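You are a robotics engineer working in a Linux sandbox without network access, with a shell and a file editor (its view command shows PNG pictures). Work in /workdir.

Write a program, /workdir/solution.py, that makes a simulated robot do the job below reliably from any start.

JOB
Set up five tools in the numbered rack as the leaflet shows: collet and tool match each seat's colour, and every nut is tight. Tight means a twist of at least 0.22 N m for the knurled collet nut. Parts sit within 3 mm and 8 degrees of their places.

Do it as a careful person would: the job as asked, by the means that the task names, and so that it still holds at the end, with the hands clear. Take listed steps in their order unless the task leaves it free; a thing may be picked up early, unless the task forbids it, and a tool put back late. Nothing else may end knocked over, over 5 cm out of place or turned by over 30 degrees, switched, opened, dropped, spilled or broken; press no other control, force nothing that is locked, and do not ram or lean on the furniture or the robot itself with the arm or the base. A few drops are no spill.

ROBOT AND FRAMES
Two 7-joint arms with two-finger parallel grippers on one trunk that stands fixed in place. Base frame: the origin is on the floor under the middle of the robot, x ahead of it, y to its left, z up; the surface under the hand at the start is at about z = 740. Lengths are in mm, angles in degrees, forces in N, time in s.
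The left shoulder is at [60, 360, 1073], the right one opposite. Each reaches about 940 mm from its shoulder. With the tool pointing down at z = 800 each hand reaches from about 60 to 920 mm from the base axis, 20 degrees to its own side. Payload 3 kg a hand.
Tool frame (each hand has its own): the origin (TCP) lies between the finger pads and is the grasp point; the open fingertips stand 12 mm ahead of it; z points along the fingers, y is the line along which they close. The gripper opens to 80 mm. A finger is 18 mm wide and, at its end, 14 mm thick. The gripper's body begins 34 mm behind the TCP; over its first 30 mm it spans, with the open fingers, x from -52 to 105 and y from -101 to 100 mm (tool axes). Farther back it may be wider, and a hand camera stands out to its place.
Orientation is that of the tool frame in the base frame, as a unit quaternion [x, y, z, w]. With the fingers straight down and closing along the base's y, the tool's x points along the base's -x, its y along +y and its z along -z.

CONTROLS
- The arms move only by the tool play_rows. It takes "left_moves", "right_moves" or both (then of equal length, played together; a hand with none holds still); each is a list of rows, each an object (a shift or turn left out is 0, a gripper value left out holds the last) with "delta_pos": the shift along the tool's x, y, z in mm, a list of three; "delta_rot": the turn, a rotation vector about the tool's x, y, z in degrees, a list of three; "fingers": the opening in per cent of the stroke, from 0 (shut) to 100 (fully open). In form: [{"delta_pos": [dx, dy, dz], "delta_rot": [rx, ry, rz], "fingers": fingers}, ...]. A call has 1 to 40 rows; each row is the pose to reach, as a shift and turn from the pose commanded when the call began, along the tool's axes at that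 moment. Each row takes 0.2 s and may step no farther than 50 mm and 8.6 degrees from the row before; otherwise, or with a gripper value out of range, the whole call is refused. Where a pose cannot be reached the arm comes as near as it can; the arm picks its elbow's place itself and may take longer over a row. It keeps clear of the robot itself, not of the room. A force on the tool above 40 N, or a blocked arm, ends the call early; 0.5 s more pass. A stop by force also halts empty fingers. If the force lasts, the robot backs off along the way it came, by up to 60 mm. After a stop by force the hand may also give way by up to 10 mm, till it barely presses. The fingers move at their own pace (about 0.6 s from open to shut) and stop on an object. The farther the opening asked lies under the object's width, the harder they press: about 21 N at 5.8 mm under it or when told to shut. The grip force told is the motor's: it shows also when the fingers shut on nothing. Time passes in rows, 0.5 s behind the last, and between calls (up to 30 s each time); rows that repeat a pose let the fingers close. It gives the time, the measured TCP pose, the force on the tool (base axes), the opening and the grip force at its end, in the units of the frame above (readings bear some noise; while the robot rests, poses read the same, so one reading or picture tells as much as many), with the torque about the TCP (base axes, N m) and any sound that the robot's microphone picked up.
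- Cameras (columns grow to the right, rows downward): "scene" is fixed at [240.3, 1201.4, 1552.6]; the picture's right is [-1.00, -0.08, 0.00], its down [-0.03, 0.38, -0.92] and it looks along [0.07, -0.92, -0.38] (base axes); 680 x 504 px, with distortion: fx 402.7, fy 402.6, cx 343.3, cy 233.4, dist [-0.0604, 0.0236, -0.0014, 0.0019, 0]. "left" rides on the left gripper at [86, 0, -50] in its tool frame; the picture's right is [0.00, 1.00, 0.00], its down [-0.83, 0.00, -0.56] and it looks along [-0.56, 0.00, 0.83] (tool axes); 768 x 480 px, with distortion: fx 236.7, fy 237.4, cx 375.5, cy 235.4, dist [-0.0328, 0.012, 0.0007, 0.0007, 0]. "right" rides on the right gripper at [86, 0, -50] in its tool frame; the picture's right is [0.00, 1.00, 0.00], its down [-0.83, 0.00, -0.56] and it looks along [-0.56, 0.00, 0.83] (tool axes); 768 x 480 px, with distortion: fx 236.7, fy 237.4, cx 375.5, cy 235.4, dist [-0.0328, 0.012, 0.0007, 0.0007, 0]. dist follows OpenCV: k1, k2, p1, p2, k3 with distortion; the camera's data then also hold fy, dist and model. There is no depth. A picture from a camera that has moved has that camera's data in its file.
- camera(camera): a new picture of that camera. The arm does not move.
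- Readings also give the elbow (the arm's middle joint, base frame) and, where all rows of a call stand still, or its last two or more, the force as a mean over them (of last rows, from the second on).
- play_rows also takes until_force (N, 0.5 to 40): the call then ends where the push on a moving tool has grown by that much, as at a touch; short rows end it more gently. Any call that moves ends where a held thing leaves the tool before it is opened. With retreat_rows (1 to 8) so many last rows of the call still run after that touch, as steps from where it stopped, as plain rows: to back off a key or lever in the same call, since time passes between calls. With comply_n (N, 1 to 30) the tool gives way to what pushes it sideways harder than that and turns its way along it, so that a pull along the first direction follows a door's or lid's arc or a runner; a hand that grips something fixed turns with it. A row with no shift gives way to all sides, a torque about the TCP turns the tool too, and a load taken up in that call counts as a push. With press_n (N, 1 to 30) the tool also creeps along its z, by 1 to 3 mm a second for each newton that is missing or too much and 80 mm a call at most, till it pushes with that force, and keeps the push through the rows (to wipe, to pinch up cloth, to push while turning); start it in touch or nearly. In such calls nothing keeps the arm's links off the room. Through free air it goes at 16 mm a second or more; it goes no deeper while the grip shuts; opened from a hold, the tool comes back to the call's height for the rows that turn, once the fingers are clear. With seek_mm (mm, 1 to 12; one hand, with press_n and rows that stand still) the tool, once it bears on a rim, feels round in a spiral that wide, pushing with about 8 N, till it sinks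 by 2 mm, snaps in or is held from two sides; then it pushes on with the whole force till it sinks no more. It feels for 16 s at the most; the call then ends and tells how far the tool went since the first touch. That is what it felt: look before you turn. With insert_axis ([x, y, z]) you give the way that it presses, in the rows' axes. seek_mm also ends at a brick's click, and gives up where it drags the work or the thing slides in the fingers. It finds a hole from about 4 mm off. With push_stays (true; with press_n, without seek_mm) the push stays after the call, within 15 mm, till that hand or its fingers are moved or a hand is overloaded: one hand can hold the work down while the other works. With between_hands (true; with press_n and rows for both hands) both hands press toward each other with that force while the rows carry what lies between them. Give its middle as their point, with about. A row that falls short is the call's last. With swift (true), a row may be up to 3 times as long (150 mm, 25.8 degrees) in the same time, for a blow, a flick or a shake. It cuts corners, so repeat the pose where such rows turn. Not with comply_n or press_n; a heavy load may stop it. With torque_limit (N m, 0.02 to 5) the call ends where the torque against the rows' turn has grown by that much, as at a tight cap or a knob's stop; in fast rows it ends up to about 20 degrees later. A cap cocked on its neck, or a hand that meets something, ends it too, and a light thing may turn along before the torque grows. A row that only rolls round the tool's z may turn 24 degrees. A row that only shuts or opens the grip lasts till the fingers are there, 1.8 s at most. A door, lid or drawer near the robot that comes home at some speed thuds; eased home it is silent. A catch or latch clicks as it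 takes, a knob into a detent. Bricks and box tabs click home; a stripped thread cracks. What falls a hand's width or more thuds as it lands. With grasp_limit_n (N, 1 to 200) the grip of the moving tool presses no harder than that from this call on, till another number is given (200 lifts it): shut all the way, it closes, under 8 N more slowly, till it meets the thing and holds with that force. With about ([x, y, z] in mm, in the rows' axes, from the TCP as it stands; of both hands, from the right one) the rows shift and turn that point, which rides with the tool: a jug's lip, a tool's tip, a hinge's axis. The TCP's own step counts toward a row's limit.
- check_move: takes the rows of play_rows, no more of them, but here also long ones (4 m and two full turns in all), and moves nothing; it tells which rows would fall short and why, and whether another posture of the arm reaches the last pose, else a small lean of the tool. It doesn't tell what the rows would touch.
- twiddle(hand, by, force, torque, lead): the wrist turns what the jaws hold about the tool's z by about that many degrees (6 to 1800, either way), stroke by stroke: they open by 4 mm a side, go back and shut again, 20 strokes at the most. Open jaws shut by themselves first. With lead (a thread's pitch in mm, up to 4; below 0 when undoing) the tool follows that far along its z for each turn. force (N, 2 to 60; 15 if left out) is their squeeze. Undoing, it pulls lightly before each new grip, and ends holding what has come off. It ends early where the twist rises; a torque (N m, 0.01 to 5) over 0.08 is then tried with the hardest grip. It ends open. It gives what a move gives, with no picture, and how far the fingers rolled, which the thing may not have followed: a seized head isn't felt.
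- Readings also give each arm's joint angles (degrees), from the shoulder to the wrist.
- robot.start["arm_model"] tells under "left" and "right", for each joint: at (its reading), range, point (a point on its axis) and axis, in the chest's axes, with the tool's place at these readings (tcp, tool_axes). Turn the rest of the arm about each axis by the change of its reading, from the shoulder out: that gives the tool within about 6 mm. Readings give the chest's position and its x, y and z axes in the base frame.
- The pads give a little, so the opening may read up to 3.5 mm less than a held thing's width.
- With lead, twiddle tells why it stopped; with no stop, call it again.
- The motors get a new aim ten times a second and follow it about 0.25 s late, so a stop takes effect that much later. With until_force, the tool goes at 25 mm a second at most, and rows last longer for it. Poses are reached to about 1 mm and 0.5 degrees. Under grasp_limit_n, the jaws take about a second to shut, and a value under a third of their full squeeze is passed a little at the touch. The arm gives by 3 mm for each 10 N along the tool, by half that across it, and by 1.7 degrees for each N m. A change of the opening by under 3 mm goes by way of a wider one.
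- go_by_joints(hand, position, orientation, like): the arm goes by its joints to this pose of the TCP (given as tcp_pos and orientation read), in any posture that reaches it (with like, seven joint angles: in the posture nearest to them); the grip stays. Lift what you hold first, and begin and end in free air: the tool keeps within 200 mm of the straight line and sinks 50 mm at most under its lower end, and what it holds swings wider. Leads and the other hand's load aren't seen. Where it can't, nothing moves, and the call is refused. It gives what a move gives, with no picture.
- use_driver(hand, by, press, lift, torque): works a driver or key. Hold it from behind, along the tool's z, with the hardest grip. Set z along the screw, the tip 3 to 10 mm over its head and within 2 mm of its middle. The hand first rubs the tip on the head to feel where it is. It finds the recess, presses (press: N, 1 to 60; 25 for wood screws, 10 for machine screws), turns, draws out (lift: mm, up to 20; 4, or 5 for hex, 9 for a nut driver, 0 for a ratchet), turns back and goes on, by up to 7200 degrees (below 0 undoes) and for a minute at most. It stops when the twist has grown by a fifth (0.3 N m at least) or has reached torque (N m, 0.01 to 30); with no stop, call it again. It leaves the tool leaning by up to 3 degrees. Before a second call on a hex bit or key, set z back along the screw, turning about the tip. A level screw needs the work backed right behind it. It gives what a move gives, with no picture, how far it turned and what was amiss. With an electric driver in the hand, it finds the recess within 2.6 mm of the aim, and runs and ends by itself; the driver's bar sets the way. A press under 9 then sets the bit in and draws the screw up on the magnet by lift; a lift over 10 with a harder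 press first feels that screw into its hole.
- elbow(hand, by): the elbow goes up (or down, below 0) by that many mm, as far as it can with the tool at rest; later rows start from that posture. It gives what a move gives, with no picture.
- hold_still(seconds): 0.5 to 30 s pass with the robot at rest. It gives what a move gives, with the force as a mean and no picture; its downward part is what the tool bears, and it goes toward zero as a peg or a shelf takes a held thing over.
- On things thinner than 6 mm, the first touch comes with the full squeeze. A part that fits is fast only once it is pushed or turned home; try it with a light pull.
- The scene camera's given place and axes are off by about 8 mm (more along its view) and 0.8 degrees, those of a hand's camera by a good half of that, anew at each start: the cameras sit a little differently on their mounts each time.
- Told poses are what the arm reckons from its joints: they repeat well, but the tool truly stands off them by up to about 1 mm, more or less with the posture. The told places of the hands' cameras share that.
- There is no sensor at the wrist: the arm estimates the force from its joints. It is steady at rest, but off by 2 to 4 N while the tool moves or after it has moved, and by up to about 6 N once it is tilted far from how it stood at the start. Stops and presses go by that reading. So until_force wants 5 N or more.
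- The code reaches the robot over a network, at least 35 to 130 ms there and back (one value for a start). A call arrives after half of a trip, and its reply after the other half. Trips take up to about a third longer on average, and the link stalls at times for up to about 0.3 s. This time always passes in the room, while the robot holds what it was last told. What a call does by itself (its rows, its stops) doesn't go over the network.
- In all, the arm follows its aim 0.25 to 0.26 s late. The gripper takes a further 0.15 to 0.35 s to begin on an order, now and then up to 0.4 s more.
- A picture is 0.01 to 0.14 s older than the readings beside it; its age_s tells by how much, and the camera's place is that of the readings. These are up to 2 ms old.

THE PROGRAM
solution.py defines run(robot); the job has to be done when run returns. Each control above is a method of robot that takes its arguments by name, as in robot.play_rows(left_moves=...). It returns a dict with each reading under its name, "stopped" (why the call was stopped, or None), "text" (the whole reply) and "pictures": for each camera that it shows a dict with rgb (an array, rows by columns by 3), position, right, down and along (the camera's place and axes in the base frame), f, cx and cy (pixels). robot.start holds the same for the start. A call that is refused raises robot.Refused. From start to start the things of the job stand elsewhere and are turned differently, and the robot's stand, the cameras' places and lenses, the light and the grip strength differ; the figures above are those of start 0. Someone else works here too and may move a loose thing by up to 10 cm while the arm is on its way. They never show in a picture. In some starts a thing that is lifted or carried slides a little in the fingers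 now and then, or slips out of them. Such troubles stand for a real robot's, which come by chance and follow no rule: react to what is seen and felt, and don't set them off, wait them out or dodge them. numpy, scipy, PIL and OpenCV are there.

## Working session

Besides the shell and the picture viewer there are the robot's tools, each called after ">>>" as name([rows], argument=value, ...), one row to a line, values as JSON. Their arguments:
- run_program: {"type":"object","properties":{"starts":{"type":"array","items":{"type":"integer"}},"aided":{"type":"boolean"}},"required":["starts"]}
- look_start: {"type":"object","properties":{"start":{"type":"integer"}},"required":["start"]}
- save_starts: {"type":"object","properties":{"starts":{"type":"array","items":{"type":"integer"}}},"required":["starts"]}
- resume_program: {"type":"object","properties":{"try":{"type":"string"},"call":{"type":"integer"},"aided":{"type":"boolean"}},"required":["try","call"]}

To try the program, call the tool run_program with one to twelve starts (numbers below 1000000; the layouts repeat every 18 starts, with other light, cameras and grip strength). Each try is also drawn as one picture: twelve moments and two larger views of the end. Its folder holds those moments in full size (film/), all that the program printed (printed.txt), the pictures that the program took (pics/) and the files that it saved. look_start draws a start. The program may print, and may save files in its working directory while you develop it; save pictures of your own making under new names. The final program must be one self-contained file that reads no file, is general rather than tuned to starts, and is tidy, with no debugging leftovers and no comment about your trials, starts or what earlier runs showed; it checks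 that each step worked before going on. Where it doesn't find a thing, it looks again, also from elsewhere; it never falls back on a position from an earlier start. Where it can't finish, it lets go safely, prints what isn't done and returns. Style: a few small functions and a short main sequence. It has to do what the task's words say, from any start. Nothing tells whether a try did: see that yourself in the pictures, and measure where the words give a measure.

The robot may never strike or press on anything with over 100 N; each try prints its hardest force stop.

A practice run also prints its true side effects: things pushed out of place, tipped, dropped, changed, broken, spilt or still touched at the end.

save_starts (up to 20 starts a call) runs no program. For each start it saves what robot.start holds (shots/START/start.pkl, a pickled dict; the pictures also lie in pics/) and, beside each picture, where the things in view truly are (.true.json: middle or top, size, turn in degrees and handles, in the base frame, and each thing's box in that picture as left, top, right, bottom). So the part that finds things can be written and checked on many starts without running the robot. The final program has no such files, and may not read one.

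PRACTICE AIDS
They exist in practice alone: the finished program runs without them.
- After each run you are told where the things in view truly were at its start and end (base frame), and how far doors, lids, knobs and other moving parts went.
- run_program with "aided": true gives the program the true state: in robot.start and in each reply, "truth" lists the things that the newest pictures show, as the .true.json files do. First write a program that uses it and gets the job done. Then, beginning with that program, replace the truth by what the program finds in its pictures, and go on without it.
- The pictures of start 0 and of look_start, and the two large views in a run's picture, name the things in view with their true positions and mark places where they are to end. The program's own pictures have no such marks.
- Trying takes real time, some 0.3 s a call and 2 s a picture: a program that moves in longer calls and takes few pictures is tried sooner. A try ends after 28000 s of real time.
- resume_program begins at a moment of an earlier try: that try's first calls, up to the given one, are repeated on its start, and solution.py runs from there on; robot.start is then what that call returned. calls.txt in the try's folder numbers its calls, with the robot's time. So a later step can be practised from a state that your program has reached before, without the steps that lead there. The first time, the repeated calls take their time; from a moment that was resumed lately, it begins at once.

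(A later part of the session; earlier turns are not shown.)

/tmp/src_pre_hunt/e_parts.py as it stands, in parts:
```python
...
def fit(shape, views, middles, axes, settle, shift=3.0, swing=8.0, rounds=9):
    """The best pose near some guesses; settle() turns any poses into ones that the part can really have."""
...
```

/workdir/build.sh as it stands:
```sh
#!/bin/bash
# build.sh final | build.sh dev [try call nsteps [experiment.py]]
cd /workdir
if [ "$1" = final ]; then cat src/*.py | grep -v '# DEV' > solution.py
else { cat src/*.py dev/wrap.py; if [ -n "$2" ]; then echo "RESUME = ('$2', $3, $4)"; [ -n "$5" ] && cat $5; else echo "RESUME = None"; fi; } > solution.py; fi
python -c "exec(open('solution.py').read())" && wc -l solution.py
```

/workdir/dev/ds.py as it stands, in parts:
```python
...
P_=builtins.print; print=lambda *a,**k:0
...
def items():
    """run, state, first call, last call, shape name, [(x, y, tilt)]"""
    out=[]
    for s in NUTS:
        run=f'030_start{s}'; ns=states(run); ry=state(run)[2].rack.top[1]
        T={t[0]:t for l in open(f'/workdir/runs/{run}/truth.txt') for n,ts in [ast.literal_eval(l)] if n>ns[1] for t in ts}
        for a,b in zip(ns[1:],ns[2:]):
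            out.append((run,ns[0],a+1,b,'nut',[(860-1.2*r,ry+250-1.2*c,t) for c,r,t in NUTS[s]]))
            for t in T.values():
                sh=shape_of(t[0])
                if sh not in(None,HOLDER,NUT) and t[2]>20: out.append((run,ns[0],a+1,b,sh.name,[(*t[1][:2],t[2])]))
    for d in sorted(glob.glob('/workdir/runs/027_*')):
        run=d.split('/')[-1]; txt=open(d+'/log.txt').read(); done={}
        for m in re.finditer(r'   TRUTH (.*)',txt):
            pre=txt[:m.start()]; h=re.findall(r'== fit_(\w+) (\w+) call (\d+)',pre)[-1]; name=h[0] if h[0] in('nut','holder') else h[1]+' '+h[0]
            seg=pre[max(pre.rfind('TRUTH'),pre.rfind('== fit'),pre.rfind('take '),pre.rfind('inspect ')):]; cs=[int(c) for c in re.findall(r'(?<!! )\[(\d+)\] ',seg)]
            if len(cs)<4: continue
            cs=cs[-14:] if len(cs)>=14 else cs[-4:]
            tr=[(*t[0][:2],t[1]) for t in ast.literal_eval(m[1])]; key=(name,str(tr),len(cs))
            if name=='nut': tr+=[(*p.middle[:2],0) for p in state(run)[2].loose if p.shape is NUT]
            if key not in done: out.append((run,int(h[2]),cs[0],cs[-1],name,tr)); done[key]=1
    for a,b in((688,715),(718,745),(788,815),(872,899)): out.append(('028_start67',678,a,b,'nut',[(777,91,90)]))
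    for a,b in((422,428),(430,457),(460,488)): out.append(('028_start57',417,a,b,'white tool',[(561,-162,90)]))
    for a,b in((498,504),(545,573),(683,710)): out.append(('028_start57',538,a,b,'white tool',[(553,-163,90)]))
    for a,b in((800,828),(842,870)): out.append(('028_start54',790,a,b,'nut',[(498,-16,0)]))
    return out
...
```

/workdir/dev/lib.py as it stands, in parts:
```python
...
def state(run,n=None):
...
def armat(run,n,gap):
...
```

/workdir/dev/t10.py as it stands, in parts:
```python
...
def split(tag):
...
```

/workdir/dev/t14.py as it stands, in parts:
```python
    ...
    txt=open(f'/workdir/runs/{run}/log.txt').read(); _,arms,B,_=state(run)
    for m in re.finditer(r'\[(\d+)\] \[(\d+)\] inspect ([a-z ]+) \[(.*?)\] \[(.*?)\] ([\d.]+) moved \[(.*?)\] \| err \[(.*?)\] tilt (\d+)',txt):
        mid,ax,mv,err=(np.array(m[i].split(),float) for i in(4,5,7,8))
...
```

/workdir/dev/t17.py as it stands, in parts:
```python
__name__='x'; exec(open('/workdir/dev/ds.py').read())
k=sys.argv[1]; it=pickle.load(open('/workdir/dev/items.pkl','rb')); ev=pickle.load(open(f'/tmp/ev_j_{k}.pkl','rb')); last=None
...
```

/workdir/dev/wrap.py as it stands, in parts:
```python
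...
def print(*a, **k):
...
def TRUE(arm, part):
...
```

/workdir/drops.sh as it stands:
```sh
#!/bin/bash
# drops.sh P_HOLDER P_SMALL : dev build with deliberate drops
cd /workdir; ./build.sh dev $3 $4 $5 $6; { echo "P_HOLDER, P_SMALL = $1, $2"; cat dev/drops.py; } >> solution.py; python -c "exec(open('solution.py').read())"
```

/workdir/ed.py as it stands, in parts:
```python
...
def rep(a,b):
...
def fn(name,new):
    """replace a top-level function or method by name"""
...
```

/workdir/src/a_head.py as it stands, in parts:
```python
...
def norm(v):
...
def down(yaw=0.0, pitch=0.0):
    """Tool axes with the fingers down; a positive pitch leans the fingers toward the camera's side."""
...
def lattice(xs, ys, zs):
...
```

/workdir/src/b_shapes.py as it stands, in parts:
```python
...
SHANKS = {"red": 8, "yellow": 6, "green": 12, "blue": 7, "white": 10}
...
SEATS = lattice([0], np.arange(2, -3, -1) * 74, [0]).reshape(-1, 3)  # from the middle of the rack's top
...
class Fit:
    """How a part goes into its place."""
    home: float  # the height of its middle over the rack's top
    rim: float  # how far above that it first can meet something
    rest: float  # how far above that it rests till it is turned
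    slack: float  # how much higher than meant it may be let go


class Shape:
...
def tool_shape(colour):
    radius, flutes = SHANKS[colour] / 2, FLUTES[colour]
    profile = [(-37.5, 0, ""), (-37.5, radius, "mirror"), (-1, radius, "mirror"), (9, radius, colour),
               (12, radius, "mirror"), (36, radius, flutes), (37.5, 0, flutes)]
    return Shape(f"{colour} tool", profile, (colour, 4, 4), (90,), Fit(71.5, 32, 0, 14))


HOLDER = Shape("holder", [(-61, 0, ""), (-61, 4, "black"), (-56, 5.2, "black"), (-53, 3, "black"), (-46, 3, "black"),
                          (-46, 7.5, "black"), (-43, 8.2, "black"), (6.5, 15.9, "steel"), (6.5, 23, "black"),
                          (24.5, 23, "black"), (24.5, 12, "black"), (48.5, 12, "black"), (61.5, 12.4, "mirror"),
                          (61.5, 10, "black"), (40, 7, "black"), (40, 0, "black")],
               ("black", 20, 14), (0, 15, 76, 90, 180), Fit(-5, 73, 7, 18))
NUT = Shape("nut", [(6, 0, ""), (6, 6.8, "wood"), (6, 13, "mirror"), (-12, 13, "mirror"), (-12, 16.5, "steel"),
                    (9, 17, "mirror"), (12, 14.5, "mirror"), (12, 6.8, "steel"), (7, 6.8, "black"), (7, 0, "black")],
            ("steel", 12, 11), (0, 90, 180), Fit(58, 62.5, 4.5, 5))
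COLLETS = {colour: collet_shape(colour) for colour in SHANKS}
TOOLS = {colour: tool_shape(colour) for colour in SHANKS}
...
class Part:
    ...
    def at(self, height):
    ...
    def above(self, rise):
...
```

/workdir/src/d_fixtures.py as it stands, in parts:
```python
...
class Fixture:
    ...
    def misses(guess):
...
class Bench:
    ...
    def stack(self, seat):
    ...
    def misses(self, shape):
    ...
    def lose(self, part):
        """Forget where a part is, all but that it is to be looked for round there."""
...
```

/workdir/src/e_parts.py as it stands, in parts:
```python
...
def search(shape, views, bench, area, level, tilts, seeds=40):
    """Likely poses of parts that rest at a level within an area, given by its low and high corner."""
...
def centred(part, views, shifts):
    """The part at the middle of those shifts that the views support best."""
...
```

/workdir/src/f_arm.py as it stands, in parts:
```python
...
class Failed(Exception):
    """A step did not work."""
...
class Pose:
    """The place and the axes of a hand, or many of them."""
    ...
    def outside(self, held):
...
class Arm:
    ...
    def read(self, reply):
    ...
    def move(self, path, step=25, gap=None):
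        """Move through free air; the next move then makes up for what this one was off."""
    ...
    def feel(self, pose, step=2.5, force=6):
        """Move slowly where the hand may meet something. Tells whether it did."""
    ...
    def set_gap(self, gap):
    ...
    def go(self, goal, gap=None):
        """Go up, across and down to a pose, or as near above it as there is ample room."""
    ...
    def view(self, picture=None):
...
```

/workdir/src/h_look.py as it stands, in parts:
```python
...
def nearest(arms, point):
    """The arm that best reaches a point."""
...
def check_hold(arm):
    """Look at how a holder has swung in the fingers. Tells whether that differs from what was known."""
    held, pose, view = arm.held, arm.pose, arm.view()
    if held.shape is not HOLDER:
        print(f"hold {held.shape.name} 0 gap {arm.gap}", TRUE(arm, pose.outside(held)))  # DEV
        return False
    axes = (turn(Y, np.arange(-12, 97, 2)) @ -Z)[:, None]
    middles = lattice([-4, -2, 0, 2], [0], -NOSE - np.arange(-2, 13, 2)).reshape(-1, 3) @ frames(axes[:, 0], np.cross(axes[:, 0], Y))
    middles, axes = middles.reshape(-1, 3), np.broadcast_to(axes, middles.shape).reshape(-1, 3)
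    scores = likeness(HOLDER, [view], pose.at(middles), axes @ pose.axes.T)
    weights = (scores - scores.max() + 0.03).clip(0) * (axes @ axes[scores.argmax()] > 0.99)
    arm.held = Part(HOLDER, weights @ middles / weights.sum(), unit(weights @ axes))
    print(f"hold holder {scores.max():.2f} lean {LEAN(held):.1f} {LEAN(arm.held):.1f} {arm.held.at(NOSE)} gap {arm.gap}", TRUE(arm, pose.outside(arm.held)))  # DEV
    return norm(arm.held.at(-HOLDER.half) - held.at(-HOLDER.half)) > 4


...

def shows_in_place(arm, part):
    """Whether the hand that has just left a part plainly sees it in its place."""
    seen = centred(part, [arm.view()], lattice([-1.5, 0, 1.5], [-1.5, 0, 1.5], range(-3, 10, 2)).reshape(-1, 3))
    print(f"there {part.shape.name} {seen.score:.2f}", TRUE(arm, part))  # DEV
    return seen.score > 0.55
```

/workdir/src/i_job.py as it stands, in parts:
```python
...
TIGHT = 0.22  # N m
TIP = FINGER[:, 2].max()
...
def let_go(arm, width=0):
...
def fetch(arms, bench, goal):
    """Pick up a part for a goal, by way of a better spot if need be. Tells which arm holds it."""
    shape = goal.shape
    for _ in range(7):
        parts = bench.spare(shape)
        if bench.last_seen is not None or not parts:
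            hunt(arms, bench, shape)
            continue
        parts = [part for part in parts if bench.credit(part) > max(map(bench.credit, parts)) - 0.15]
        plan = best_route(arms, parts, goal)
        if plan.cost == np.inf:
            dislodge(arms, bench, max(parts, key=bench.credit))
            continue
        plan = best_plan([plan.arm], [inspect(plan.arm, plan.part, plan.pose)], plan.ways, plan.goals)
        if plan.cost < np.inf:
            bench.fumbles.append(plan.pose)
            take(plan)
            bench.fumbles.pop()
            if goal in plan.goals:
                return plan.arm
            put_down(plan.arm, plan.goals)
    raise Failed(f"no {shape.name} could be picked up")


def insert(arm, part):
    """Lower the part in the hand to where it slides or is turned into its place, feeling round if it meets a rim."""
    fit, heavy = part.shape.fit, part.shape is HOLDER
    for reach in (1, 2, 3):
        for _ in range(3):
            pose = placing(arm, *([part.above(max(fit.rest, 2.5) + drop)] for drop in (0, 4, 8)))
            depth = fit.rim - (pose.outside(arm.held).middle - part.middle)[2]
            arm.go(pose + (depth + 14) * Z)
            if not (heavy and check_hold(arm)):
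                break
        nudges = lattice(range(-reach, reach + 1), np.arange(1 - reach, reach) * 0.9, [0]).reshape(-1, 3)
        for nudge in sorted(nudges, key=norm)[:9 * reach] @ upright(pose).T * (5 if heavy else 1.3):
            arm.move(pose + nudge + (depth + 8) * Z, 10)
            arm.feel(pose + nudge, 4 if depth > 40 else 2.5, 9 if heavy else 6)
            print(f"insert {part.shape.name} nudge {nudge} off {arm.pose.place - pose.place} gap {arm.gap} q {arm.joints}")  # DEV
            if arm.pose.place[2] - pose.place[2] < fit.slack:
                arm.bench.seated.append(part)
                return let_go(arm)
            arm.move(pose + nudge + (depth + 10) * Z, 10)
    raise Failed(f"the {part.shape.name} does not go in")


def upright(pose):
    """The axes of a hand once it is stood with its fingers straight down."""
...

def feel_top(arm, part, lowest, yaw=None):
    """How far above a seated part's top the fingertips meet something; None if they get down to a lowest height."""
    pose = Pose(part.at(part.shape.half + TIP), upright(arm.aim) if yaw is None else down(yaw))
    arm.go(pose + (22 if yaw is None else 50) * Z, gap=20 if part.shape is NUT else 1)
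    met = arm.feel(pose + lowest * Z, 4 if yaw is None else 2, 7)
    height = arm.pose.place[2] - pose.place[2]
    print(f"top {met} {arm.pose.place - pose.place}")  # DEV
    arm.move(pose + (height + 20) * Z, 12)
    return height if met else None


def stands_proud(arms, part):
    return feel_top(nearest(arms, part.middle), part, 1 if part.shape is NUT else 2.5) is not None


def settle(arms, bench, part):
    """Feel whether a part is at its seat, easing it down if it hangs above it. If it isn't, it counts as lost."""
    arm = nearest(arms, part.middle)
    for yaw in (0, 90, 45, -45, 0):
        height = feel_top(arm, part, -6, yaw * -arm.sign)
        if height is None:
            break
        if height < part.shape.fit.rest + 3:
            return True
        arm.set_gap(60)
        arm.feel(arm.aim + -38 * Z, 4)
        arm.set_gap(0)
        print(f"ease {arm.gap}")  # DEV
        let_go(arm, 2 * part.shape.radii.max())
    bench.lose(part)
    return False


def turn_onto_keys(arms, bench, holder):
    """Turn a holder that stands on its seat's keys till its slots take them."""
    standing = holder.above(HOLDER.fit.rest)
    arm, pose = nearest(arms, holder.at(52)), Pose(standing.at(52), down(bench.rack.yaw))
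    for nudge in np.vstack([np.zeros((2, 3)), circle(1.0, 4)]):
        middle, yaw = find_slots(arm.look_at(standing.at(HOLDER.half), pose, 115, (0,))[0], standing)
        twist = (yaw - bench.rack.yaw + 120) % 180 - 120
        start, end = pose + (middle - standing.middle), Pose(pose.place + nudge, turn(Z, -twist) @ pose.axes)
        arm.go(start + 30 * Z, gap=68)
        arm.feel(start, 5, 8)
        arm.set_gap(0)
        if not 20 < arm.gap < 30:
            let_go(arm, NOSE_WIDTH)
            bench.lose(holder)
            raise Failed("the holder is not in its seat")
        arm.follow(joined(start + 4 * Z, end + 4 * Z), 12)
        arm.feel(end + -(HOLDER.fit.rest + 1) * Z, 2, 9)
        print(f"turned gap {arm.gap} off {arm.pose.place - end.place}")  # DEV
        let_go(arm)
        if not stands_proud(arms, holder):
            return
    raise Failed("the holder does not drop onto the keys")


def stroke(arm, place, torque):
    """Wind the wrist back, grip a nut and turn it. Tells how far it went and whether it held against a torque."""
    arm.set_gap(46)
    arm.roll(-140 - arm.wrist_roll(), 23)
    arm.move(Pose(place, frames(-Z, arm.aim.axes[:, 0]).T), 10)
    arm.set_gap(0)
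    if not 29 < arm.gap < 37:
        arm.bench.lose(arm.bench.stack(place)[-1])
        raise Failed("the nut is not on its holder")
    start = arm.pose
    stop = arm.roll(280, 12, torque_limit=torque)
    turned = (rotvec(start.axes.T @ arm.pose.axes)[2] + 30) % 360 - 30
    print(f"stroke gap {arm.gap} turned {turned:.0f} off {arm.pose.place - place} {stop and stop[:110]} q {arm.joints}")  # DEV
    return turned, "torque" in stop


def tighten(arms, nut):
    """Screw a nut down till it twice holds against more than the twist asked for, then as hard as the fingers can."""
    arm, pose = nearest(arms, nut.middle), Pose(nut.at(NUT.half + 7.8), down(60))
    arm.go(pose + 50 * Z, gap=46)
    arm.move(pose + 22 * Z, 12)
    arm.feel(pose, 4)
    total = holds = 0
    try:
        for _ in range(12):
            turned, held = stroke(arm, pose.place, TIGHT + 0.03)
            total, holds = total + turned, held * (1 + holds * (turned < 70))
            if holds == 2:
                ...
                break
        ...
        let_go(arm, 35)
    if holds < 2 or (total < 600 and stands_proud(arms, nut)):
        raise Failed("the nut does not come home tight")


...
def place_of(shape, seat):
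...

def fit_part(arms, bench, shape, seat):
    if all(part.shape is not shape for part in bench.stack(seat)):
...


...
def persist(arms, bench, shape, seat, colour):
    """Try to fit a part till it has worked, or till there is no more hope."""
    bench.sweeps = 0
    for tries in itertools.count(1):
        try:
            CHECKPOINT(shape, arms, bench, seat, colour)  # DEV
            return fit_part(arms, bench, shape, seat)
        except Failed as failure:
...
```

```bash
cd /workdir/dev && grep -h "top True" ../runs/02[678]_*/log.txt | sed -E 's/.*top True \[(.*)\]/\1/' | awk '{printf "%d\n",$3+($3<0?-0.5:0.5)}' | sort -n | uniq -c | awk '{printf "%s:%s ",$2,$1}'; echo; cat > t19.py <<'E'
__name__='x'; exec(open('/workdir/dev/ds.py').read())
R={}
for d in sys.argv[1:]:
    run=d.split('/')[-1]; txt=open(d+'/log.txt').read(); B=state(run)[2]; seats=dict(zip(SHANKS,B.rack.at(SEATS)))
    for m in re.finditer(r'\[(\d+)\] there (\w+) (\w+) ([\d.]+) (.*)',txt):
        try: arm=armat(run,m[1],30 if m[3]=='collet' else 20)
        except Exception: continue
        def sc(sh): return centred(place_of(sh,seats[m[2]]),[arm.view()],lattice([-1.5, 0, 1.5], [-1.5, 0, 1.5], range(-3, 10, 2)).reshape(-1, 3)).score
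        e=re.search(r'err \[(.*?)\]',m[5]); ok=bool(e) and norm(np.array(e[1].split(),float))<3
        k=('white ' if m[2]=='white' else '')+m[3]; s=sc((COLLETS if m[3]=='collet' else TOOLS)[m[2]])
        R.setdefault((k,ok),[]).append((float(m[4]),s))
        if m[3]=='collet': R.setdefault((k.replace('collet','tool'),'absent'),[]).append((0,sc(TOOLS[m[2]])))
for k,v in R.items(): v=np.array(v); P_(k,len(v),'old',np.percentile(v[:,0],[0,10,50,90,100]),'new',np.percentile(v[:,1],[0,10,50,90,100]))
E
python t19.py ../runs/028_* ../runs/027_*; cat t_hold.py
```

```text
0:8 1:5 7:1 
('white collet', np.True_) 12 old [0.54 0.57 0.77 0.87 0.92] new [0.57 0.63 0.79 0.88 0.9 ]
('white tool', 'absent') 12 old [0. 0. 0. 0. 0.] new [0.3  0.3  0.31 0.58 0.61]
('collet', np.True_) 43 old [0.65 0.69 0.81 0.87 0.88] new [0.69 0.74 0.85 0.88 0.89]
('tool', 'absent') 43 old [0. 0. 0. 0. 0.] new [0.22 0.34 0.42 0.5  0.58]
('white tool', np.True_) 10 old [0.34 0.39 0.51 0.57 0.59] new [0.36 0.44 0.55 0.62 0.63]
('tool', np.True_) 31 old [0.47 0.52 0.59 0.64 0.67] new [0.53 0.58 0.66 0.7  0.72]
('white tool', False) 1 old [0.28 0.28 0.28 0.28 0.28] new [0.33 0.33 0.33 0.33 0.33]
('tool', False) 2 old [0.18 0.18 0.21 0.23 0.23] new [0.25 0.26 0.29 0.33 0.33]
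from lib import *
ims=[]
for run in('019_start29','019_start21'):
  for n,sh,gap,tilt in holds(run,'holder'):
    if run[-2:]=='29' and 146<int(n)<172: continue
    arm=armat(run,n,gap); v=arm.view(); P=arm.pose; leans=np.arange(-90,91,3); t=time.time()
    sh_=lattice([-3,-1.5,0,1.5,3],[0],[-3,-1.5,0,1.5,3]).reshape(-1,3); ax=np.array([pinch(HOLDER,48,l,24).held.axis for l in leans])
    M=(-48*ax[:,None]+sh_).reshape(-1,3); A=np.repeat(ax,len(sh_),0)
    S=likeness(HOLDER,[v],P.place+M@P.axes.T,A@P.axes.T).reshape(len(leans),-1); b=S.max(1); i=b.argmax(); j=S[i].argmax()
    p=P.outside(Part(HOLDER,-48*ax[i]+sh_[j],ax[i]))
    print(n,'lean',leans[i],sh_[j],f'{b[i]:.2f} next {b[abs(leans-leans[i])>10].max():.2f} tilt {np.degrees(np.arccos(p.axis[2])):.0f} true {tilt}'); ims.append(overlay(v,p,180,70))
save('a',grid(ims,8))
```

```bash
cd /workdir && cat > /tmp/e5.py <<'E'
from ed import *
fn('shows_in_place','')
fn('stack','')
rep("    slack: float  # how much higher than meant it may be let go\n","    slack: float  # how much higher than meant it may be let go\n    hover: float = 8.0  # how far above the rim it is brought, as it may have slid down in the fingers\n")
rep("Fit(71.5, 32, 0, 14)","Fit(71.5, 32, 0, 22, 24)")
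rep("arm.go(pose + (depth + 14) * Z)","arm.go(pose + (depth + fit.hover + 6) * Z)")
rep("arm.move(pose + nudge + (depth + 8) * Z, 10)","arm.move(pose + nudge + (depth + fit.hover) * Z, 10)")
rep("arm.move(pose + nudge + (depth + 10) * Z, 10)","arm.move(pose + nudge + (depth + fit.hover + 2) * Z, 10)")
fn('feel_top','''
def feel_top(arm, part, lowest, yaw=None):
    """How far above a seated part's top the fingertips meet something; they go down to a lowest height."""
    pose = Pose(part.at(part.shape.half + TIP), upright(arm.aim) if yaw is None else down(yaw))
    arm.go(pose + (22 if yaw is None else 50) * Z, gap=20 if part.shape is NUT else 1)
    met = arm.feel(pose + lowest * Z, 4 if yaw is None else 2, 7)
    height = arm.pose.place[2] - pose.place[2]
    print(f"top {met} {arm.pose.place - pose.place}")  # DEV
    arm.move(pose + (height + 20) * Z, 12)
    return height if met else -np.inf
''')
fn('stands_proud','''
def stands_proud(arm, part):
    return feel_top(arm, part, 1 if part.shape is NUT else 2.5) > -np.inf
''')
rep("stands_proud(arms, holder)","stands_proud(arm, holder)")
rep("stands_proud(arms, nut)","stands_proud(arm, nut)")
fn('settle','''
def settle(arms, bench, part):
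    """Feel whether a part is at its seat, easing it down if it hangs above it."""
    arm, expected = nearest(arms, part.middle), part in bench.seated
    if not expected:
        bench.seated.append(part)
    for yaw in (0, 90, 45, -45, 0):
        height = feel_top(arm, part, -5, yaw * -arm.sign)
        if height < -2.7:
            break
        if height < part.shape.fit.rest + 2.5:
            return True
        arm.set_gap(60)
        arm.feel(arm.aim + -38 * Z, 4)
        arm.set_gap(0)
        print(f"ease {arm.gap}")  # DEV
        let_go(arm, 2 * part.shape.radii.max())
    (bench.lose if expected else bench.seated.remove)(part)
    return False
''')
rep("def stroke(arm, place, torque):","def stroke(arm, nut, place, torque):")
rep("arm.bench.lose(arm.bench.stack(place)[-1])","arm.bench.lose(nut)")
rep("stroke(arm, pose.place, TIGHT","stroke(arm, nut, pose.place, TIGHT")
rep("if bench.last_seen is not None or not parts:","if not parts or (bench.misses(shape) and bench.last_seen is not None):")
fn('place_of','')
fn('bring','')
fn('fit_part','''
def fit_part(arms, bench, part, unsure):
    """Bring a part to its seat and turn it home. Where one may be there already, the seat is felt first."""
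    fallen_in = bench.last_seen is not None and norm((bench.last_seen - part.middle)[:2]) < 45
    if not ((unsure or fallen_in or part in bench.seated) and settle(arms, bench, part)):
        insert(fetch(arms, bench, part.above(part.shape.fit.rest or 10)), part)
        if not part.shape.fit.rest and not settle(arms, bench, part):
            raise Failed(f"the {part.shape.name} is not in its place")
    if part.shape is HOLDER:
        turn_onto_keys(arms, bench, part)
    if part.shape is NUT:
        tighten(arms, part)
''')
rep("""    fit, heavy = part.shape.fit, part.shape is HOLDER
""","""    fit, heavy = part.shape.fit, part.shape is HOLDER
    if heavy:
        check_hold(arm)
""")
rep("""    if held.shape is not HOLDER:
        print(f"hold {held.shape.name} 0 gap {arm.gap}", TRUE(arm, pose.outside(held)))  # DEV
        return False
""","")
rep("""    bench.sweeps = 0
    for tries""","""    part, bench.sweeps = Part(shape, seat + shape.fit.home * Z, Z), 0
    for tries""")
rep("return fit_part(arms, bench, shape, seat)","return fit_part(arms, bench, part, unsure=tries % 3 == 0)")
E
PYTHONPATH=. python /tmp/e5.py; tail -c 300 src/h_look.py; ./build.sh dev 028_start67 678 3; grep "^== " runs/028_start67/log.txt | tail -22 | head -14
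```

```text
= light(middle + strips @ turn(Z, yaws).mT[:, None]).mean(2)
    contrast = ndimage.gaussian_filter1d(strips[:, 4:].mean(1) - strips[:, :4].mean(1), 4, mode="wrap")
    print("slot", middle - holder.middle, yaws[contrast.argmax()], contrast.max())  # DEV
    return middle, yaws[contrast.argmax()]


1723 solution.py
== fit_collet green call 326 t 578 real 917
== fit_collet yellow call 345 t 605 real 957
== fit_collet red call 364 t 635 real 1004
== fit_tool white call 383 t 664 real 1055
== fit_tool blue call 402 t 700 real 1116
== fit_tool green call 422 t 735 real 1167
== fit_tool yellow call 441 t 765 real 1218
== fit_tool red call 461 t 804 real 1279
== fit_nut white call 480 t 838 real 1323
== fit_nut blue call 526 t 939 real 1424
== fit_nut green call 573 t 1048 real 1522
== fit_nut yellow call 619 t 1147 real 1609
== fit_nut red call 666 t 1247 real 1694
== fit_nut red call 678 t 1268 real 1710
```

>>> resume_program(try="028_start67", call=678, aided=true)

```text
start 67: the program ran to its end; ended at 1546 s after 136 calls; force stops 0; side effects: none; picture: runs/031_start67/film.png
truly, at the start (base frame, mm): tool holder middle [684.0, 302.0, 760.0], turned 0.0 degrees; red collet middle [722.0, 80.0, 756.0], turned 77.0 degrees; red banded ball mill middle [655.0, -201.0, 781.0], turned -90.0 degrees; tool holder middle [868.0, 418.0, 762.0], turned 44.0 degrees; yellow collet middle [725.0, -60.0, 756.0], turned 134.0 degrees; yellow banded spot drill middle [607.0, -201.0, 781.0], turned -90.0 degrees; tool holder middle [373.0, 350.0, 762.0], turned -9.0 degrees; green collet middle [501.0, 90.0, 756.0], turned 67.0 degrees; green banded chamfer mill middle [703.0, -201.0, 781.0], turned -90.0 degrees; tool holder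 middle [711.0, 211.0, 762.0], turned -168.0 degrees; blue collet middle [494.0, -16.0, 756.0], turned 130.0 degrees; blue banded twist drill middle [751.0, -201.0, 781.0], turned -90.0 degrees; tool holder middle [483.0, 279.0, 762.0], turned 93.0 degrees; white collet middle [524.0, -224.0, 756.0], turned 159.0 degrees; white banded end mill middle [559.0, -201.0, 781.0], turned -90.0 degrees; knurled collet nut middle [835.0, -211.0, 752.0], turned -95.0 degrees
truly, at the end (base frame, mm): tool holder middle [580.0, 100.0, 807.0], turned -92.0 degrees; tool holder middle [580.0, 174.0, 807.0], turned -92.0 degrees; tool holder middle [580.0, -48.0, 807.0], turned 88.0 degrees; green banded chamfer mill middle [580.0, 100.0, 883.0], turned -89.0 degrees; tool holder middle [580.0, 248.0, 807.0], turned -92.0 degrees; blue banded twist drill middle [580.0, 26.0, 883.0], turned -82.0 degrees; tool holder middle [580.0, 26.0, 807.0], turned 88.0 degrees; white banded end mill middle [580.0, -47.0, 883.0], turned -92.0 degrees; knurled collet nut middle [580.0, 174.0, 870.0], turned -120.0 degrees; knurled collet nut middle [580.0, -48.0, 870.0], turned 38.0 degrees; knurled collet nut middle [580.0, 248.0, 870.0], turned 23.0 degrees; knurled collet nut middle [580.0, 26.0, 870.0], turned -33.0 degrees; knurled collet nut middle [580.0, 100.0, 870.0], turned 152.0 degrees; pillar middle [555.0, 566.0, 772.0], turned -90.0 degrees; tool leaflet middle [914.0, 51.0, 873.0], turned -88.0 degrees; knurled nut middle [635.0, 595.0, 748.0], turned 90.0 degrees
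```

```bash
cd /workdir && cat lg.sh; ./lg.sh runs/031_start67/log.txt | cut -c1-200
```

```text
#!/bin/bash
sed -e 's/np.float64//g; s/ q \[.*\]//; s/  */ /g; s/\[ /[/g; s/ \]/]/g; s/\[0\. 0\. 1\.\] //; s/the force on the tool changed by.*/F/' "$@" | grep -v "!!.*: F$" | cut -c1-200

== fit_nut red call 678 t 0 real 2
[680] [682] [684] [686] [688] [690] hint nut [776.48 92.14 757.63] [0.98 -0.18 -0.08] 0.59 0.59 | far
[692] [694] [696] [698] examined [776.95 90.88 757.02] [1. -0.04 -0.] 0.60 | far
[700] [702] inspect nut [781.25 88.94 757.45] [1. -0.08 -0.05] 0.51 moved [4.3 -1.94 0.43] | far
take nut left width 34+11 gap 33.0 lean -90 skew 0.00 cost 7.0 off [-0.21 -0.59 -0.4] z [-0. -0. -1.]
[715] [717] [719] [721] [723] [725] hint nut [430.96 -2.42 757.3] [0.73 -0.68 -0.03] 0.60 0.60 | far
[727] [729] [731] [733] examined [430.79 -2.57 757.09] [0.71 -0.71 0.05] 0.58 | far
[735] [737] inspect nut [430.42 -1.42 757.45] [0.7 -0.72 -0.05] 0.56 moved [-0.37 1.16 0.36] | far
take nut left width 34+11 gap 33.0 lean 90 skew 0.00 cost 5.1 off [-0.21 -0.32 0.2] z [-0. 0. -1.]
[750] [752] [754] [756] [758] [760] hint nut [367.88 62.07 757.44] [0.68 0.73 -0.05] 0.61 0.61 | far
[762] [764] [766] [768] examined [367.79 62.73 757.36] [0.7 0.71 -0.04] 0.59 | far
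[770] [772] inspect nut [367.76 62.12 757.42] [0.69 0.73 -0.05] 0.53 moved [-0.03 -0.61 0.05] | far
take nut left width 33+11 gap 32.0 lean -50 skew 0.00 cost 5.9 off [-0.03 0.41 -0.45] z [-0.47 -0.49 -0.73]
insert nut nudge [0. 0. 0.] off [0.34 0.24 -0.72] gap 32.0
stroke gap 32.7 turned 280 off [-0.23 -0.06 -1.1] 
stroke gap 32.7 turned 280 off [0.27 -0.36 -0.9] 
stroke gap 32.3 turned 280 off [0.17 -0.06 -0.9] 
stroke gap 32.3 turned 255 off [0.17 -0.36 -0.6] stopped in row 24 (left hand): the torque grew by the amount asked; the commanded pose is now the measured one
stroke gap 32.7 turned 14 off [0.37 -0.06 -0.3] stopped in row 3 (left hand): the torque grew by the amount asked; the commanded pose is now the measured one
end t 1546 real 248 cpu 42
```

```bash
cd /workdir && ./drops.sh 0.15 0.35 && rm -rf /tmp/src_032 && cp -r src /tmp/src_032
```

```text
1723 solution.py
```

>>> run_program(starts=[78,79,80,81,82,83], aided=true)

```text
start 78: the program ran to its end; ended at 3653 s after 1825 calls; force stops 0; side effects: none; picture: runs/032_start78/film.png
truly, at the start (base frame, mm): tool holder middle [773.0, 189.0, 760.0], turned 104.0 degrees; red collet middle [663.0, -321.0, 756.0], turned -51.0 degrees; red banded ball mill middle [705.0, -201.0, 781.0], turned -90.0 degrees; tool holder middle [743.0, 299.0, 762.0], turned 172.0 degrees; yellow collet middle [555.0, -83.0, 756.0], turned 4.0 degrees; yellow banded spot drill middle [657.0, -201.0, 781.0], turned -90.0 degrees; tool holder middle [545.0, 307.0, 762.0], turned 12.0 degrees; green collet middle [700.0, 10.0, 756.0], turned -41.0 degrees; green banded chamfer mill middle [753.0, -201.0, 781.0], turned -90.0 degrees; tool holder middle [790.0, 106.0, 762.0], turned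 -143.0 degrees; blue collet middle [542.0, -286.0, 756.0], turned 135.0 degrees; blue banded twist drill middle [801.0, -201.0, 781.0], turned -90.0 degrees; tool holder middle [886.0, 338.0, 761.0], turned -120.0 degrees; white collet middle [577.0, -404.0, 756.0], turned 130.0 degrees; white banded end mill middle [609.0, -201.0, 781.0], turned -90.0 degrees; knurled collet nut middle [376.0, -201.0, 752.0], turned 34.0 degrees
truly, at the end (base frame, mm): tool holder middle [630.0, -48.0, 807.0], turned 88.0 degrees; red collet middle [630.0, 248.0, 862.0], turned -39.0 degrees; red banded ball mill middle [630.0, 248.0, 883.0], turned 87.0 degrees; tool holder middle [630.0, 26.0, 807.0], turned 88.0 degrees; tool holder middle [630.0, 248.0, 807.0], turned -90.0 degrees; green banded chamfer mill middle [630.0, 100.0, 883.0], turned -92.0 degrees; tool holder middle [630.0, 100.0, 807.0], turned -92.0 degrees; blue banded twist drill middle [630.0, 25.0, 883.0], turned 78.0 degrees; tool holder middle [630.0, 174.0, 807.0], turned -92.0 degrees; white banded end mill middle [630.0, -49.0, 883.0], turned 48.0 degrees; knurled collet nut middle [630.0, 26.0, 870.0], turned 13.0 degrees; knurled collet nut middle [630.0, 174.0, 870.0], turned 112.0 degrees; knurled collet nut middle [630.0, -48.0, 870.0], turned 148.0 degrees; knurled collet nut middle [820.0, 74.0, 752.0], turned 4.0 degrees; knurled collet nut middle [630.0, 100.0, 870.0], turned 52.0 degrees; tool leaflet middle [965.0, 77.0, 873.0], turned -89.0 degrees

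start 79: the program ran to its end; ended at 2834 s after 1545 calls; force stops 0; side effects: none; picture: runs/032_start79/film.png
truly, at the start (base frame, mm): tool holder middle [810.0, 465.0, 760.0], turned 115.0 degrees; red collet middle [667.0, 56.0, 756.0], turned -82.0 degrees; red banded ball mill middle [655.0, -201.0, 781.0], turned -90.0 degrees; tool holder middle [381.0, 361.0, 762.0], turned -107.0 degrees; yellow collet middle [894.0, -313.0, 756.0], turned -155.0 degrees; yellow banded spot drill middle [607.0, -201.0, 781.0], turned -90.0 degrees; tool holder middle [480.0, 477.0, 762.0], turned -175.0 degrees; green collet middle [653.0, 124.0, 756.0], turned -164.0 degrees; green banded chamfer mill middle [703.0, -201.0, 781.0], turned -90.0 degrees; tool holder middle [448.0, 170.0, 762.0], turned -126.0 degrees; blue collet middle [712.0, -394.0, 756.0], turned -91.0 degrees; blue banded twist drill middle [751.0, -201.0, 781.0], turned -90.0 degrees; tool holder middle [731.0, 191.0, 762.0], turned -100.0 degrees; white collet middle [746.0, -298.0, 756.0], turned 26.0 degrees; white banded end mill middle [559.0, -201.0, 781.0], turned -90.0 degrees; knurled collet nut middle [731.0, -50.0, 752.0], turned 90.0 degrees
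truly, at the end (base frame, mm): tool holder middle [414.0, 66.0, 761.0], turned 27.0 degrees; red banded ball mill middle [655.0, -201.0, 781.0], turned -90.0 degrees; tool holder middle [580.0, 174.0, 807.0], turned -92.0 degrees; yellow collet middle [580.0, 174.0, 862.0], turned -153.0 degrees; yellow banded spot drill middle [580.0, 173.0, 883.0], turned -91.0 degrees; tool holder middle [580.0, 26.0, 807.0], turned 88.0 degrees; green banded chamfer mill middle [703.0, -201.0, 781.0], turned -90.0 degrees; tool holder middle [580.0, -48.0, 807.0], turned -92.0 degrees; blue collet middle [580.0, 26.0, 862.0], turned -93.0 degrees; blue banded twist drill middle [580.0, 25.0, 883.0], turned -92.0 degrees; tool holder middle [580.0, 248.0, 807.0], turned -90.0 degrees; white banded end mill middle [580.0, -49.0, 883.0], turned -92.0 degrees; knurled collet nut middle [580.0, 174.0, 870.0], turned 60.0 degrees; knurled collet nut middle [580.0, -48.0, 870.0], turned 41.0 degrees; knurled collet nut middle [580.0, 26.0, 870.0], turned 124.0 degrees; knurled collet nut middle [612.0, -320.0, 752.0], turned 66.0 degrees

start 80: the program ran to its end; ended at 2225 s after 1145 calls; force stops 0; side effects: none; picture: runs/032_start80/film.png
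truly, at the start (base frame, mm): tool holder middle [682.0, 339.0, 761.0], turned 100.0 degrees; red collet middle [459.0, 182.0, 756.0], turned 97.0 degrees; red banded ball mill middle [655.0, -151.0, 781.0], turned -90.0 degrees; tool holder middle [462.0, 252.0, 760.0], turned 3.0 degrees; yellow collet middle [635.0, -205.0, 756.0], turned -16.0 degrees; yellow banded spot drill middle [607.0, -151.0, 781.0], turned -90.0 degrees; tool holder middle [855.0, 461.0, 762.0], turned -107.0 degrees; green collet middle [697.0, 229.0, 756.0], turned -93.0 degrees; green banded chamfer mill middle [703.0, -151.0, 781.0], turned -90.0 degrees; tool holder middle [455.0, 376.0, 762.0], turned -1.0 degrees; blue collet middle [382.0, -19.0, 756.0], turned 62.0 degrees; blue banded twist drill middle [751.0, -151.0, 781.0], turned -90.0 degrees; tool holder middle [556.0, 557.0, 762.0], turned 10.0 degrees; white collet middle [485.0, 19.0, 756.0], turned -15.0 degrees; white banded end mill middle [559.0, -151.0, 781.0], turned -90.0 degrees; knurled collet nut middle [730.0, -26.0, 752.0], turned -44.0 degrees
truly, at the end (base frame, mm): tool holder middle [580.0, 149.0, 807.0], turned -92.0 degrees; tool holder middle [580.0, 1.0, 807.0], turned 88.0 degrees; tool holder middle [580.0, 76.0, 807.0], turned 88.0 degrees; tool holder middle [580.0, 224.0, 807.0], turned -92.0 degrees; blue banded twist drill middle [580.0, 75.0, 883.0], turned -92.0 degrees; tool holder middle [580.0, 298.0, 807.0], turned -92.0 degrees; white banded end mill middle [580.0, 1.0, 883.0], turned -93.0 degrees; knurled collet nut middle [580.0, 76.0, 870.0], turned -63.0 degrees; knurled collet nut middle [580.0, 149.0, 870.0], turned 26.0 degrees; knurled collet nut middle [580.0,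 1.0, 870.0], turned 29.0 degrees; knurled collet nut middle [580.0, 298.0, 870.0], turned -113.0 degrees; pillar middle [555.0, 616.0, 772.0], turned -90.0 degrees; pillar middle [555.0, 664.0, 772.0], turned -90.0 degrees; wire guide middle [555.0, 730.0, 761.0], turned -90.0 degrees; knurled nut middle [635.0, 645.0, 748.0], turned 90.0 degrees

start 81: the program ran to its end; ended at 3772 s after 2044 calls; force stops 0; side effects: tl holder2 on the floor; picture: runs/032_start81/film.png
truly, at the start (base frame, mm): tool holder middle [793.0, 496.0, 762.0], turned 63.0 degrees; red collet middle [706.0, -139.0, 756.0], turned -117.0 degrees; red banded ball mill middle [655.0, -251.0, 781.0], turned -90.0 degrees; tool holder middle [463.0, 428.0, 762.0], turned 156.0 degrees; yellow collet middle [483.0, -34.0, 756.0], turned -75.0 degrees; yellow banded spot drill middle [607.0, -251.0, 781.0], turned -90.0 degrees; tool holder middle [670.0, 100.0, 762.0], turned -62.0 degrees; green collet middle [784.0, -253.0, 756.0], turned 94.0 degrees; green banded chamfer mill middle [703.0, -251.0, 781.0], turned -90.0 degrees; tool holder middle [361.0, 261.0, 762.0], turned -77.0 degrees; blue collet middle [357.0, -232.0, 756.0], turned -82.0 degrees; blue banded twist drill middle [751.0, -251.0, 781.0], turned -90.0 degrees; tool holder middle [699.0, 214.0, 762.0], turned 9.0 degrees; white collet middle [725.0, -25.0, 756.0], turned -64.0 degrees; white banded end mill middle [559.0, -251.0, 781.0], turned -90.0 degrees; knurled collet nut middle [725.0, -455.0, 752.0], turned -97.0 degrees
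truly, at the end (base frame, mm): tool holder middle [580.0, 50.0, 807.0], turned 88.0 degrees; red collet middle [706.0, -139.0, 756.0], turned -117.0 degrees; red banded ball mill middle [655.0, -251.0, 781.0], turned -90.0 degrees; tool holder middle [580.0, -24.0, 807.0], turned -92.0 degrees; green banded chamfer mill middle [580.0, 50.0, 883.0], turned -96.0 degrees; tool holder middle [580.0, -98.0, 807.0], turned -92.0 degrees; blue banded twist drill middle [580.0, -25.0, 883.0], turned -92.0 degrees; tool holder middle [580.0, 124.0, 807.0], turned -92.0 degrees; white banded end mill middle [580.0, -98.0, 883.0], turned -95.0 degrees; knurled collet nut middle [580.0, 124.0, 870.0], turned -115.0 degrees; knurled collet nut middle [580.0, -98.0, 870.0], turned -102.0 degrees; knurled collet nut middle [580.0, -24.0, 870.0], turned -14.0 degrees; knurled collet nut middle [580.0, 50.0, 870.0], turned 41.0 degrees; knurled collet nut middle [464.0, 70.0, 757.0], turned -90.0 degrees; pillar middle [555.0, 516.0, 772.0], turned -90.0 degrees; pillar middle [555.0, 564.0, 772.0], turned -90.0 degrees

start 82: the program ran to its end; ended at 2752 s after 1327 calls; force stops 0; side effects: none; picture: runs/032_start82/film.png
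truly, at the start (base frame, mm): tool holder middle [669.0, 119.0, 760.0], turned -100.0 degrees; red collet middle [731.0, 140.0, 756.0], turned -55.0 degrees; red banded ball mill middle [655.0, -251.0, 781.0], turned -90.0 degrees; tool holder middle [617.0, 260.0, 802.0], turned -60.0 degrees; yellow collet middle [693.0, -65.0, 756.0], turned 171.0 degrees; yellow banded spot drill middle [607.0, -251.0, 781.0], turned -90.0 degrees; tool holder middle [415.0, 338.0, 762.0], turned 150.0 degrees; green collet middle [790.0, -83.0, 756.0], turned -107.0 degrees; green banded chamfer mill middle [703.0, -251.0, 781.0], turned -90.0 degrees; tool holder middle [384.0, 198.0, 762.0], turned 15.0 degrees; blue collet middle [397.0, 7.0, 756.0], turned 172.0 degrees; blue banded twist drill middle [751.0, -251.0, 781.0], turned -90.0 degrees; tool holder middle [829.0, 438.0, 762.0], turned -43.0 degrees; white collet middle [840.0, -274.0, 756.0], turned -136.0 degrees; white banded end mill middle [559.0, -251.0, 781.0], turned -90.0 degrees; knurled collet nut middle [500.0, -311.0, 752.0], turned -63.0 degrees
truly, at the end (base frame, mm): tool holder middle [580.0, 124.0, 807.0], turned -92.0 degrees; tool holder middle [580.0, 50.0, 807.0], turned -92.0 degrees; tool holder middle [580.0, -24.0, 807.0], turned -92.0 degrees; green banded chamfer mill middle [580.0, 49.0, 883.0], turned -137.0 degrees; tool holder middle [580.0, -98.0, 807.0], turned 88.0 degrees; blue banded twist drill middle [580.0, -24.0, 883.0], turned -92.0 degrees; tool holder middle [580.0, 198.0, 807.0], turned -90.0 degrees; white banded end mill middle [580.0, -99.0, 883.0], turned -88.0 degrees; knurled collet nut middle [580.0, -24.0, 870.0], turned -86.0 degrees; knurled collet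 nut middle [580.0, -98.0, 870.0], turned -140.0 degrees; knurled collet nut middle [580.0, 124.0, 870.0], turned -95.0 degrees; knurled collet nut middle [580.0, 198.0, 873.0], turned 171.0 degrees; knurled collet nut middle [580.0, 50.0, 870.0], turned 159.0 degrees; pillar middle [555.0, 516.0, 772.0], turned -90.0 degrees; pillar middle [555.0, 564.0, 772.0], turned -90.0 degrees; wire guide middle [555.0, 630.0, 761.0], turned -90.0 degrees

start 83: the program ran to its end; ended at 3286 s after 1595 calls; force stops 0; side effects: none; picture: runs/032_start83/film.png
truly, at the start (base frame, mm): tool holder middle [405.0, 74.0, 762.0], turned 81.0 degrees; red collet middle [756.0, -150.0, 756.0], turned -106.0 degrees; red banded ball mill middle [655.0, -301.0, 781.0], turned -90.0 degrees; tool holder middle [412.0, 151.0, 760.0], turned 164.0 degrees; yellow collet middle [722.0, -449.0, 756.0], turned 33.0 degrees; yellow banded spot drill middle [607.0, -301.0, 781.0], turned -90.0 degrees; tool holder middle [393.0, 294.0, 762.0], turned 108.0 degrees; green collet middle [821.0, -278.0, 756.0], turned 103.0 degrees; green banded chamfer mill middle [703.0, -301.0, 781.0], turned -90.0 degrees; tool holder middle [666.0, -11.0, 762.0], turned 168.0 degrees; blue collet middle [490.0, 33.0, 756.0], turned -32.0 degrees; blue banded twist drill middle [751.0, -301.0, 781.0], turned -90.0 degrees; tool holder middle [624.0, 217.0, 802.0], turned -20.0 degrees; white collet middle [538.0, -213.0, 756.0], turned -129.0 degrees; white banded end mill middle [559.0, -301.0, 781.0], turned -90.0 degrees; knurled collet nut middle [447.0, -77.0, 752.0], turned -174.0 degrees
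truly, at the end (base frame, mm): tool holder middle [580.0, -74.0, 807.0], turned 88.0 degrees; tool holder middle [580.0, -148.0, 807.0], turned -92.0 degrees; yellow collet middle [580.0, 74.0, 862.0], turned -17.0 degrees; yellow banded spot drill middle [580.0, 74.0, 883.0], turned -90.0 degrees; tool holder middle [580.0, 0.0, 807.0], turned 88.0 degrees; green collet middle [580.0, 0.0, 862.0], turned 101.0 degrees; green banded chamfer mill middle [579.0, 0.0, 883.0], turned -91.0 degrees; tool holder middle [579.0, 148.0, 807.0], turned 90.0 degrees; blue collet middle [580.0, -74.0, 862.0], turned 56.0 degrees; blue banded twist drill middle [580.0, -74.0, 883.0], turned -171.0 degrees; tool holder middle [580.0, 74.0, 807.0], turned 88.0 degrees; white collet middle [580.0, -149.0, 862.0], turned -129.0 degrees; white banded end mill middle [580.0, -149.0, 883.0], turned -91.0 degrees; knurled collet nut middle [580.0, -148.0, 870.0], turned 168.0 degrees; knurled collet nut middle [580.0, -74.0, 870.0], turned -143.0 degrees; knurled collet nut middle [726.0, -201.0, 752.0], turned -62.0 degrees
```

```bash
cd /workdir; ./ep.py runs/032_*; for d in runs/032_*; do echo $d drops $(grep -c DROP $d/log.txt) slips $(grep -c "slipped" $d/log.txt) exam $(grep -c examined $d/log.txt) sweeps $(( $(grep -c fixture $d/log.txt)/3-1 )) lastresort $(grep -c "last resort" $d/log.txt); done
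```

```text
## runs/032_start78 end t 3653 real 3910 cpu 607
holder blue 87: slip
holder green 156: slip*2
holder red 313: slip*4
collet blue 506: slip
collet green 548: slip
tool white 629: slip*2 miss
tool blue 759: slip
tool green 803: slip absent
tool red 868: slip*2
nut white 972: slip
nut green 1071: slip
nut red 1203: the fingers can't get at the nut*8 ERROR*2
## runs/032_start79 All five tools are set up and their nuts are tight. end t 2834 real 3045 cpu 499
holder blue 84: slip reach slip STOP the left arm finds no way
holder green 194: the right arm finds no way*20 NOT DONE
holder yellow 305: the right arm finds no way*2
holder red 347: slip*2
collet white 429: slip
collet blue 472: slip
collet yellow 514: slip
collet red 557: slip the fingers can't get at the red collet*5 gone*2 the fingers can't get at the red collet gone the fingers can't get at the red collet gone*5 NOT DONE
nut blue 1397: slip
nut yellow 1467: slip
## runs/032_start80 All five tools are set up and their nuts are tight. end t 2225 real 2310 cpu 182
holder blue 83: slip
holder red 260: slip
tool red 509: slip
nut blue 634: slip
nut yellow 751: slip
nut red 823: notin slip
## runs/032_start81 All five tools are set up and their nuts are tight. end t 3772 real 4133 cpu 584
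holder green 114: slip
holder yellow 169: slip*4
holder red 465: gone*6 NOT DONE
collet white 1095: slip
collet yellow 1206: gone slip
tool white 1297: slip cantput
nut white 1434: slip
nut blue 1504: slip
nut green 1574: slip
nut yellow 1644: slip cantput gone notin
## runs/032_start82 All five tools are set up and their nuts are tight. end t 2752 real 3017 cpu 239
collet blue 254: slip
tool green 390: slip*3
nut red 744: slip*2 miss notin*2
## runs/032_start83 All five tools are set up and their nuts are tight. end t 3286 real 3661 cpu 623
holder yellow 143: slip
holder red 196: met
collet blue 269: slip notin
collet yellow 525: slip*2
tool blue 658: slip miss
nut blue 863: slip*2
nut red 1073: the fingers can't get at the nut*20 NOT DONE
runs/032_start78 drops 10 slips 17 exam 43 sweeps 5 lastresort 1
runs/032_start79 drops 7 slips 10 exam 23 sweeps 9 lastresort 8
runs/032_start80 drops 6 slips 6 exam 3 sweeps 0 lastresort 0
runs/032_start81 drops 8 slips 12 exam 50 sweeps 11 lastresort 6
runs/032_start82 drops 6 slips 6 exam 5 sweeps 1 lastresort 0
runs/032_start83 drops 6 slips 7 exam 22 sweeps 0 lastresort 0
```

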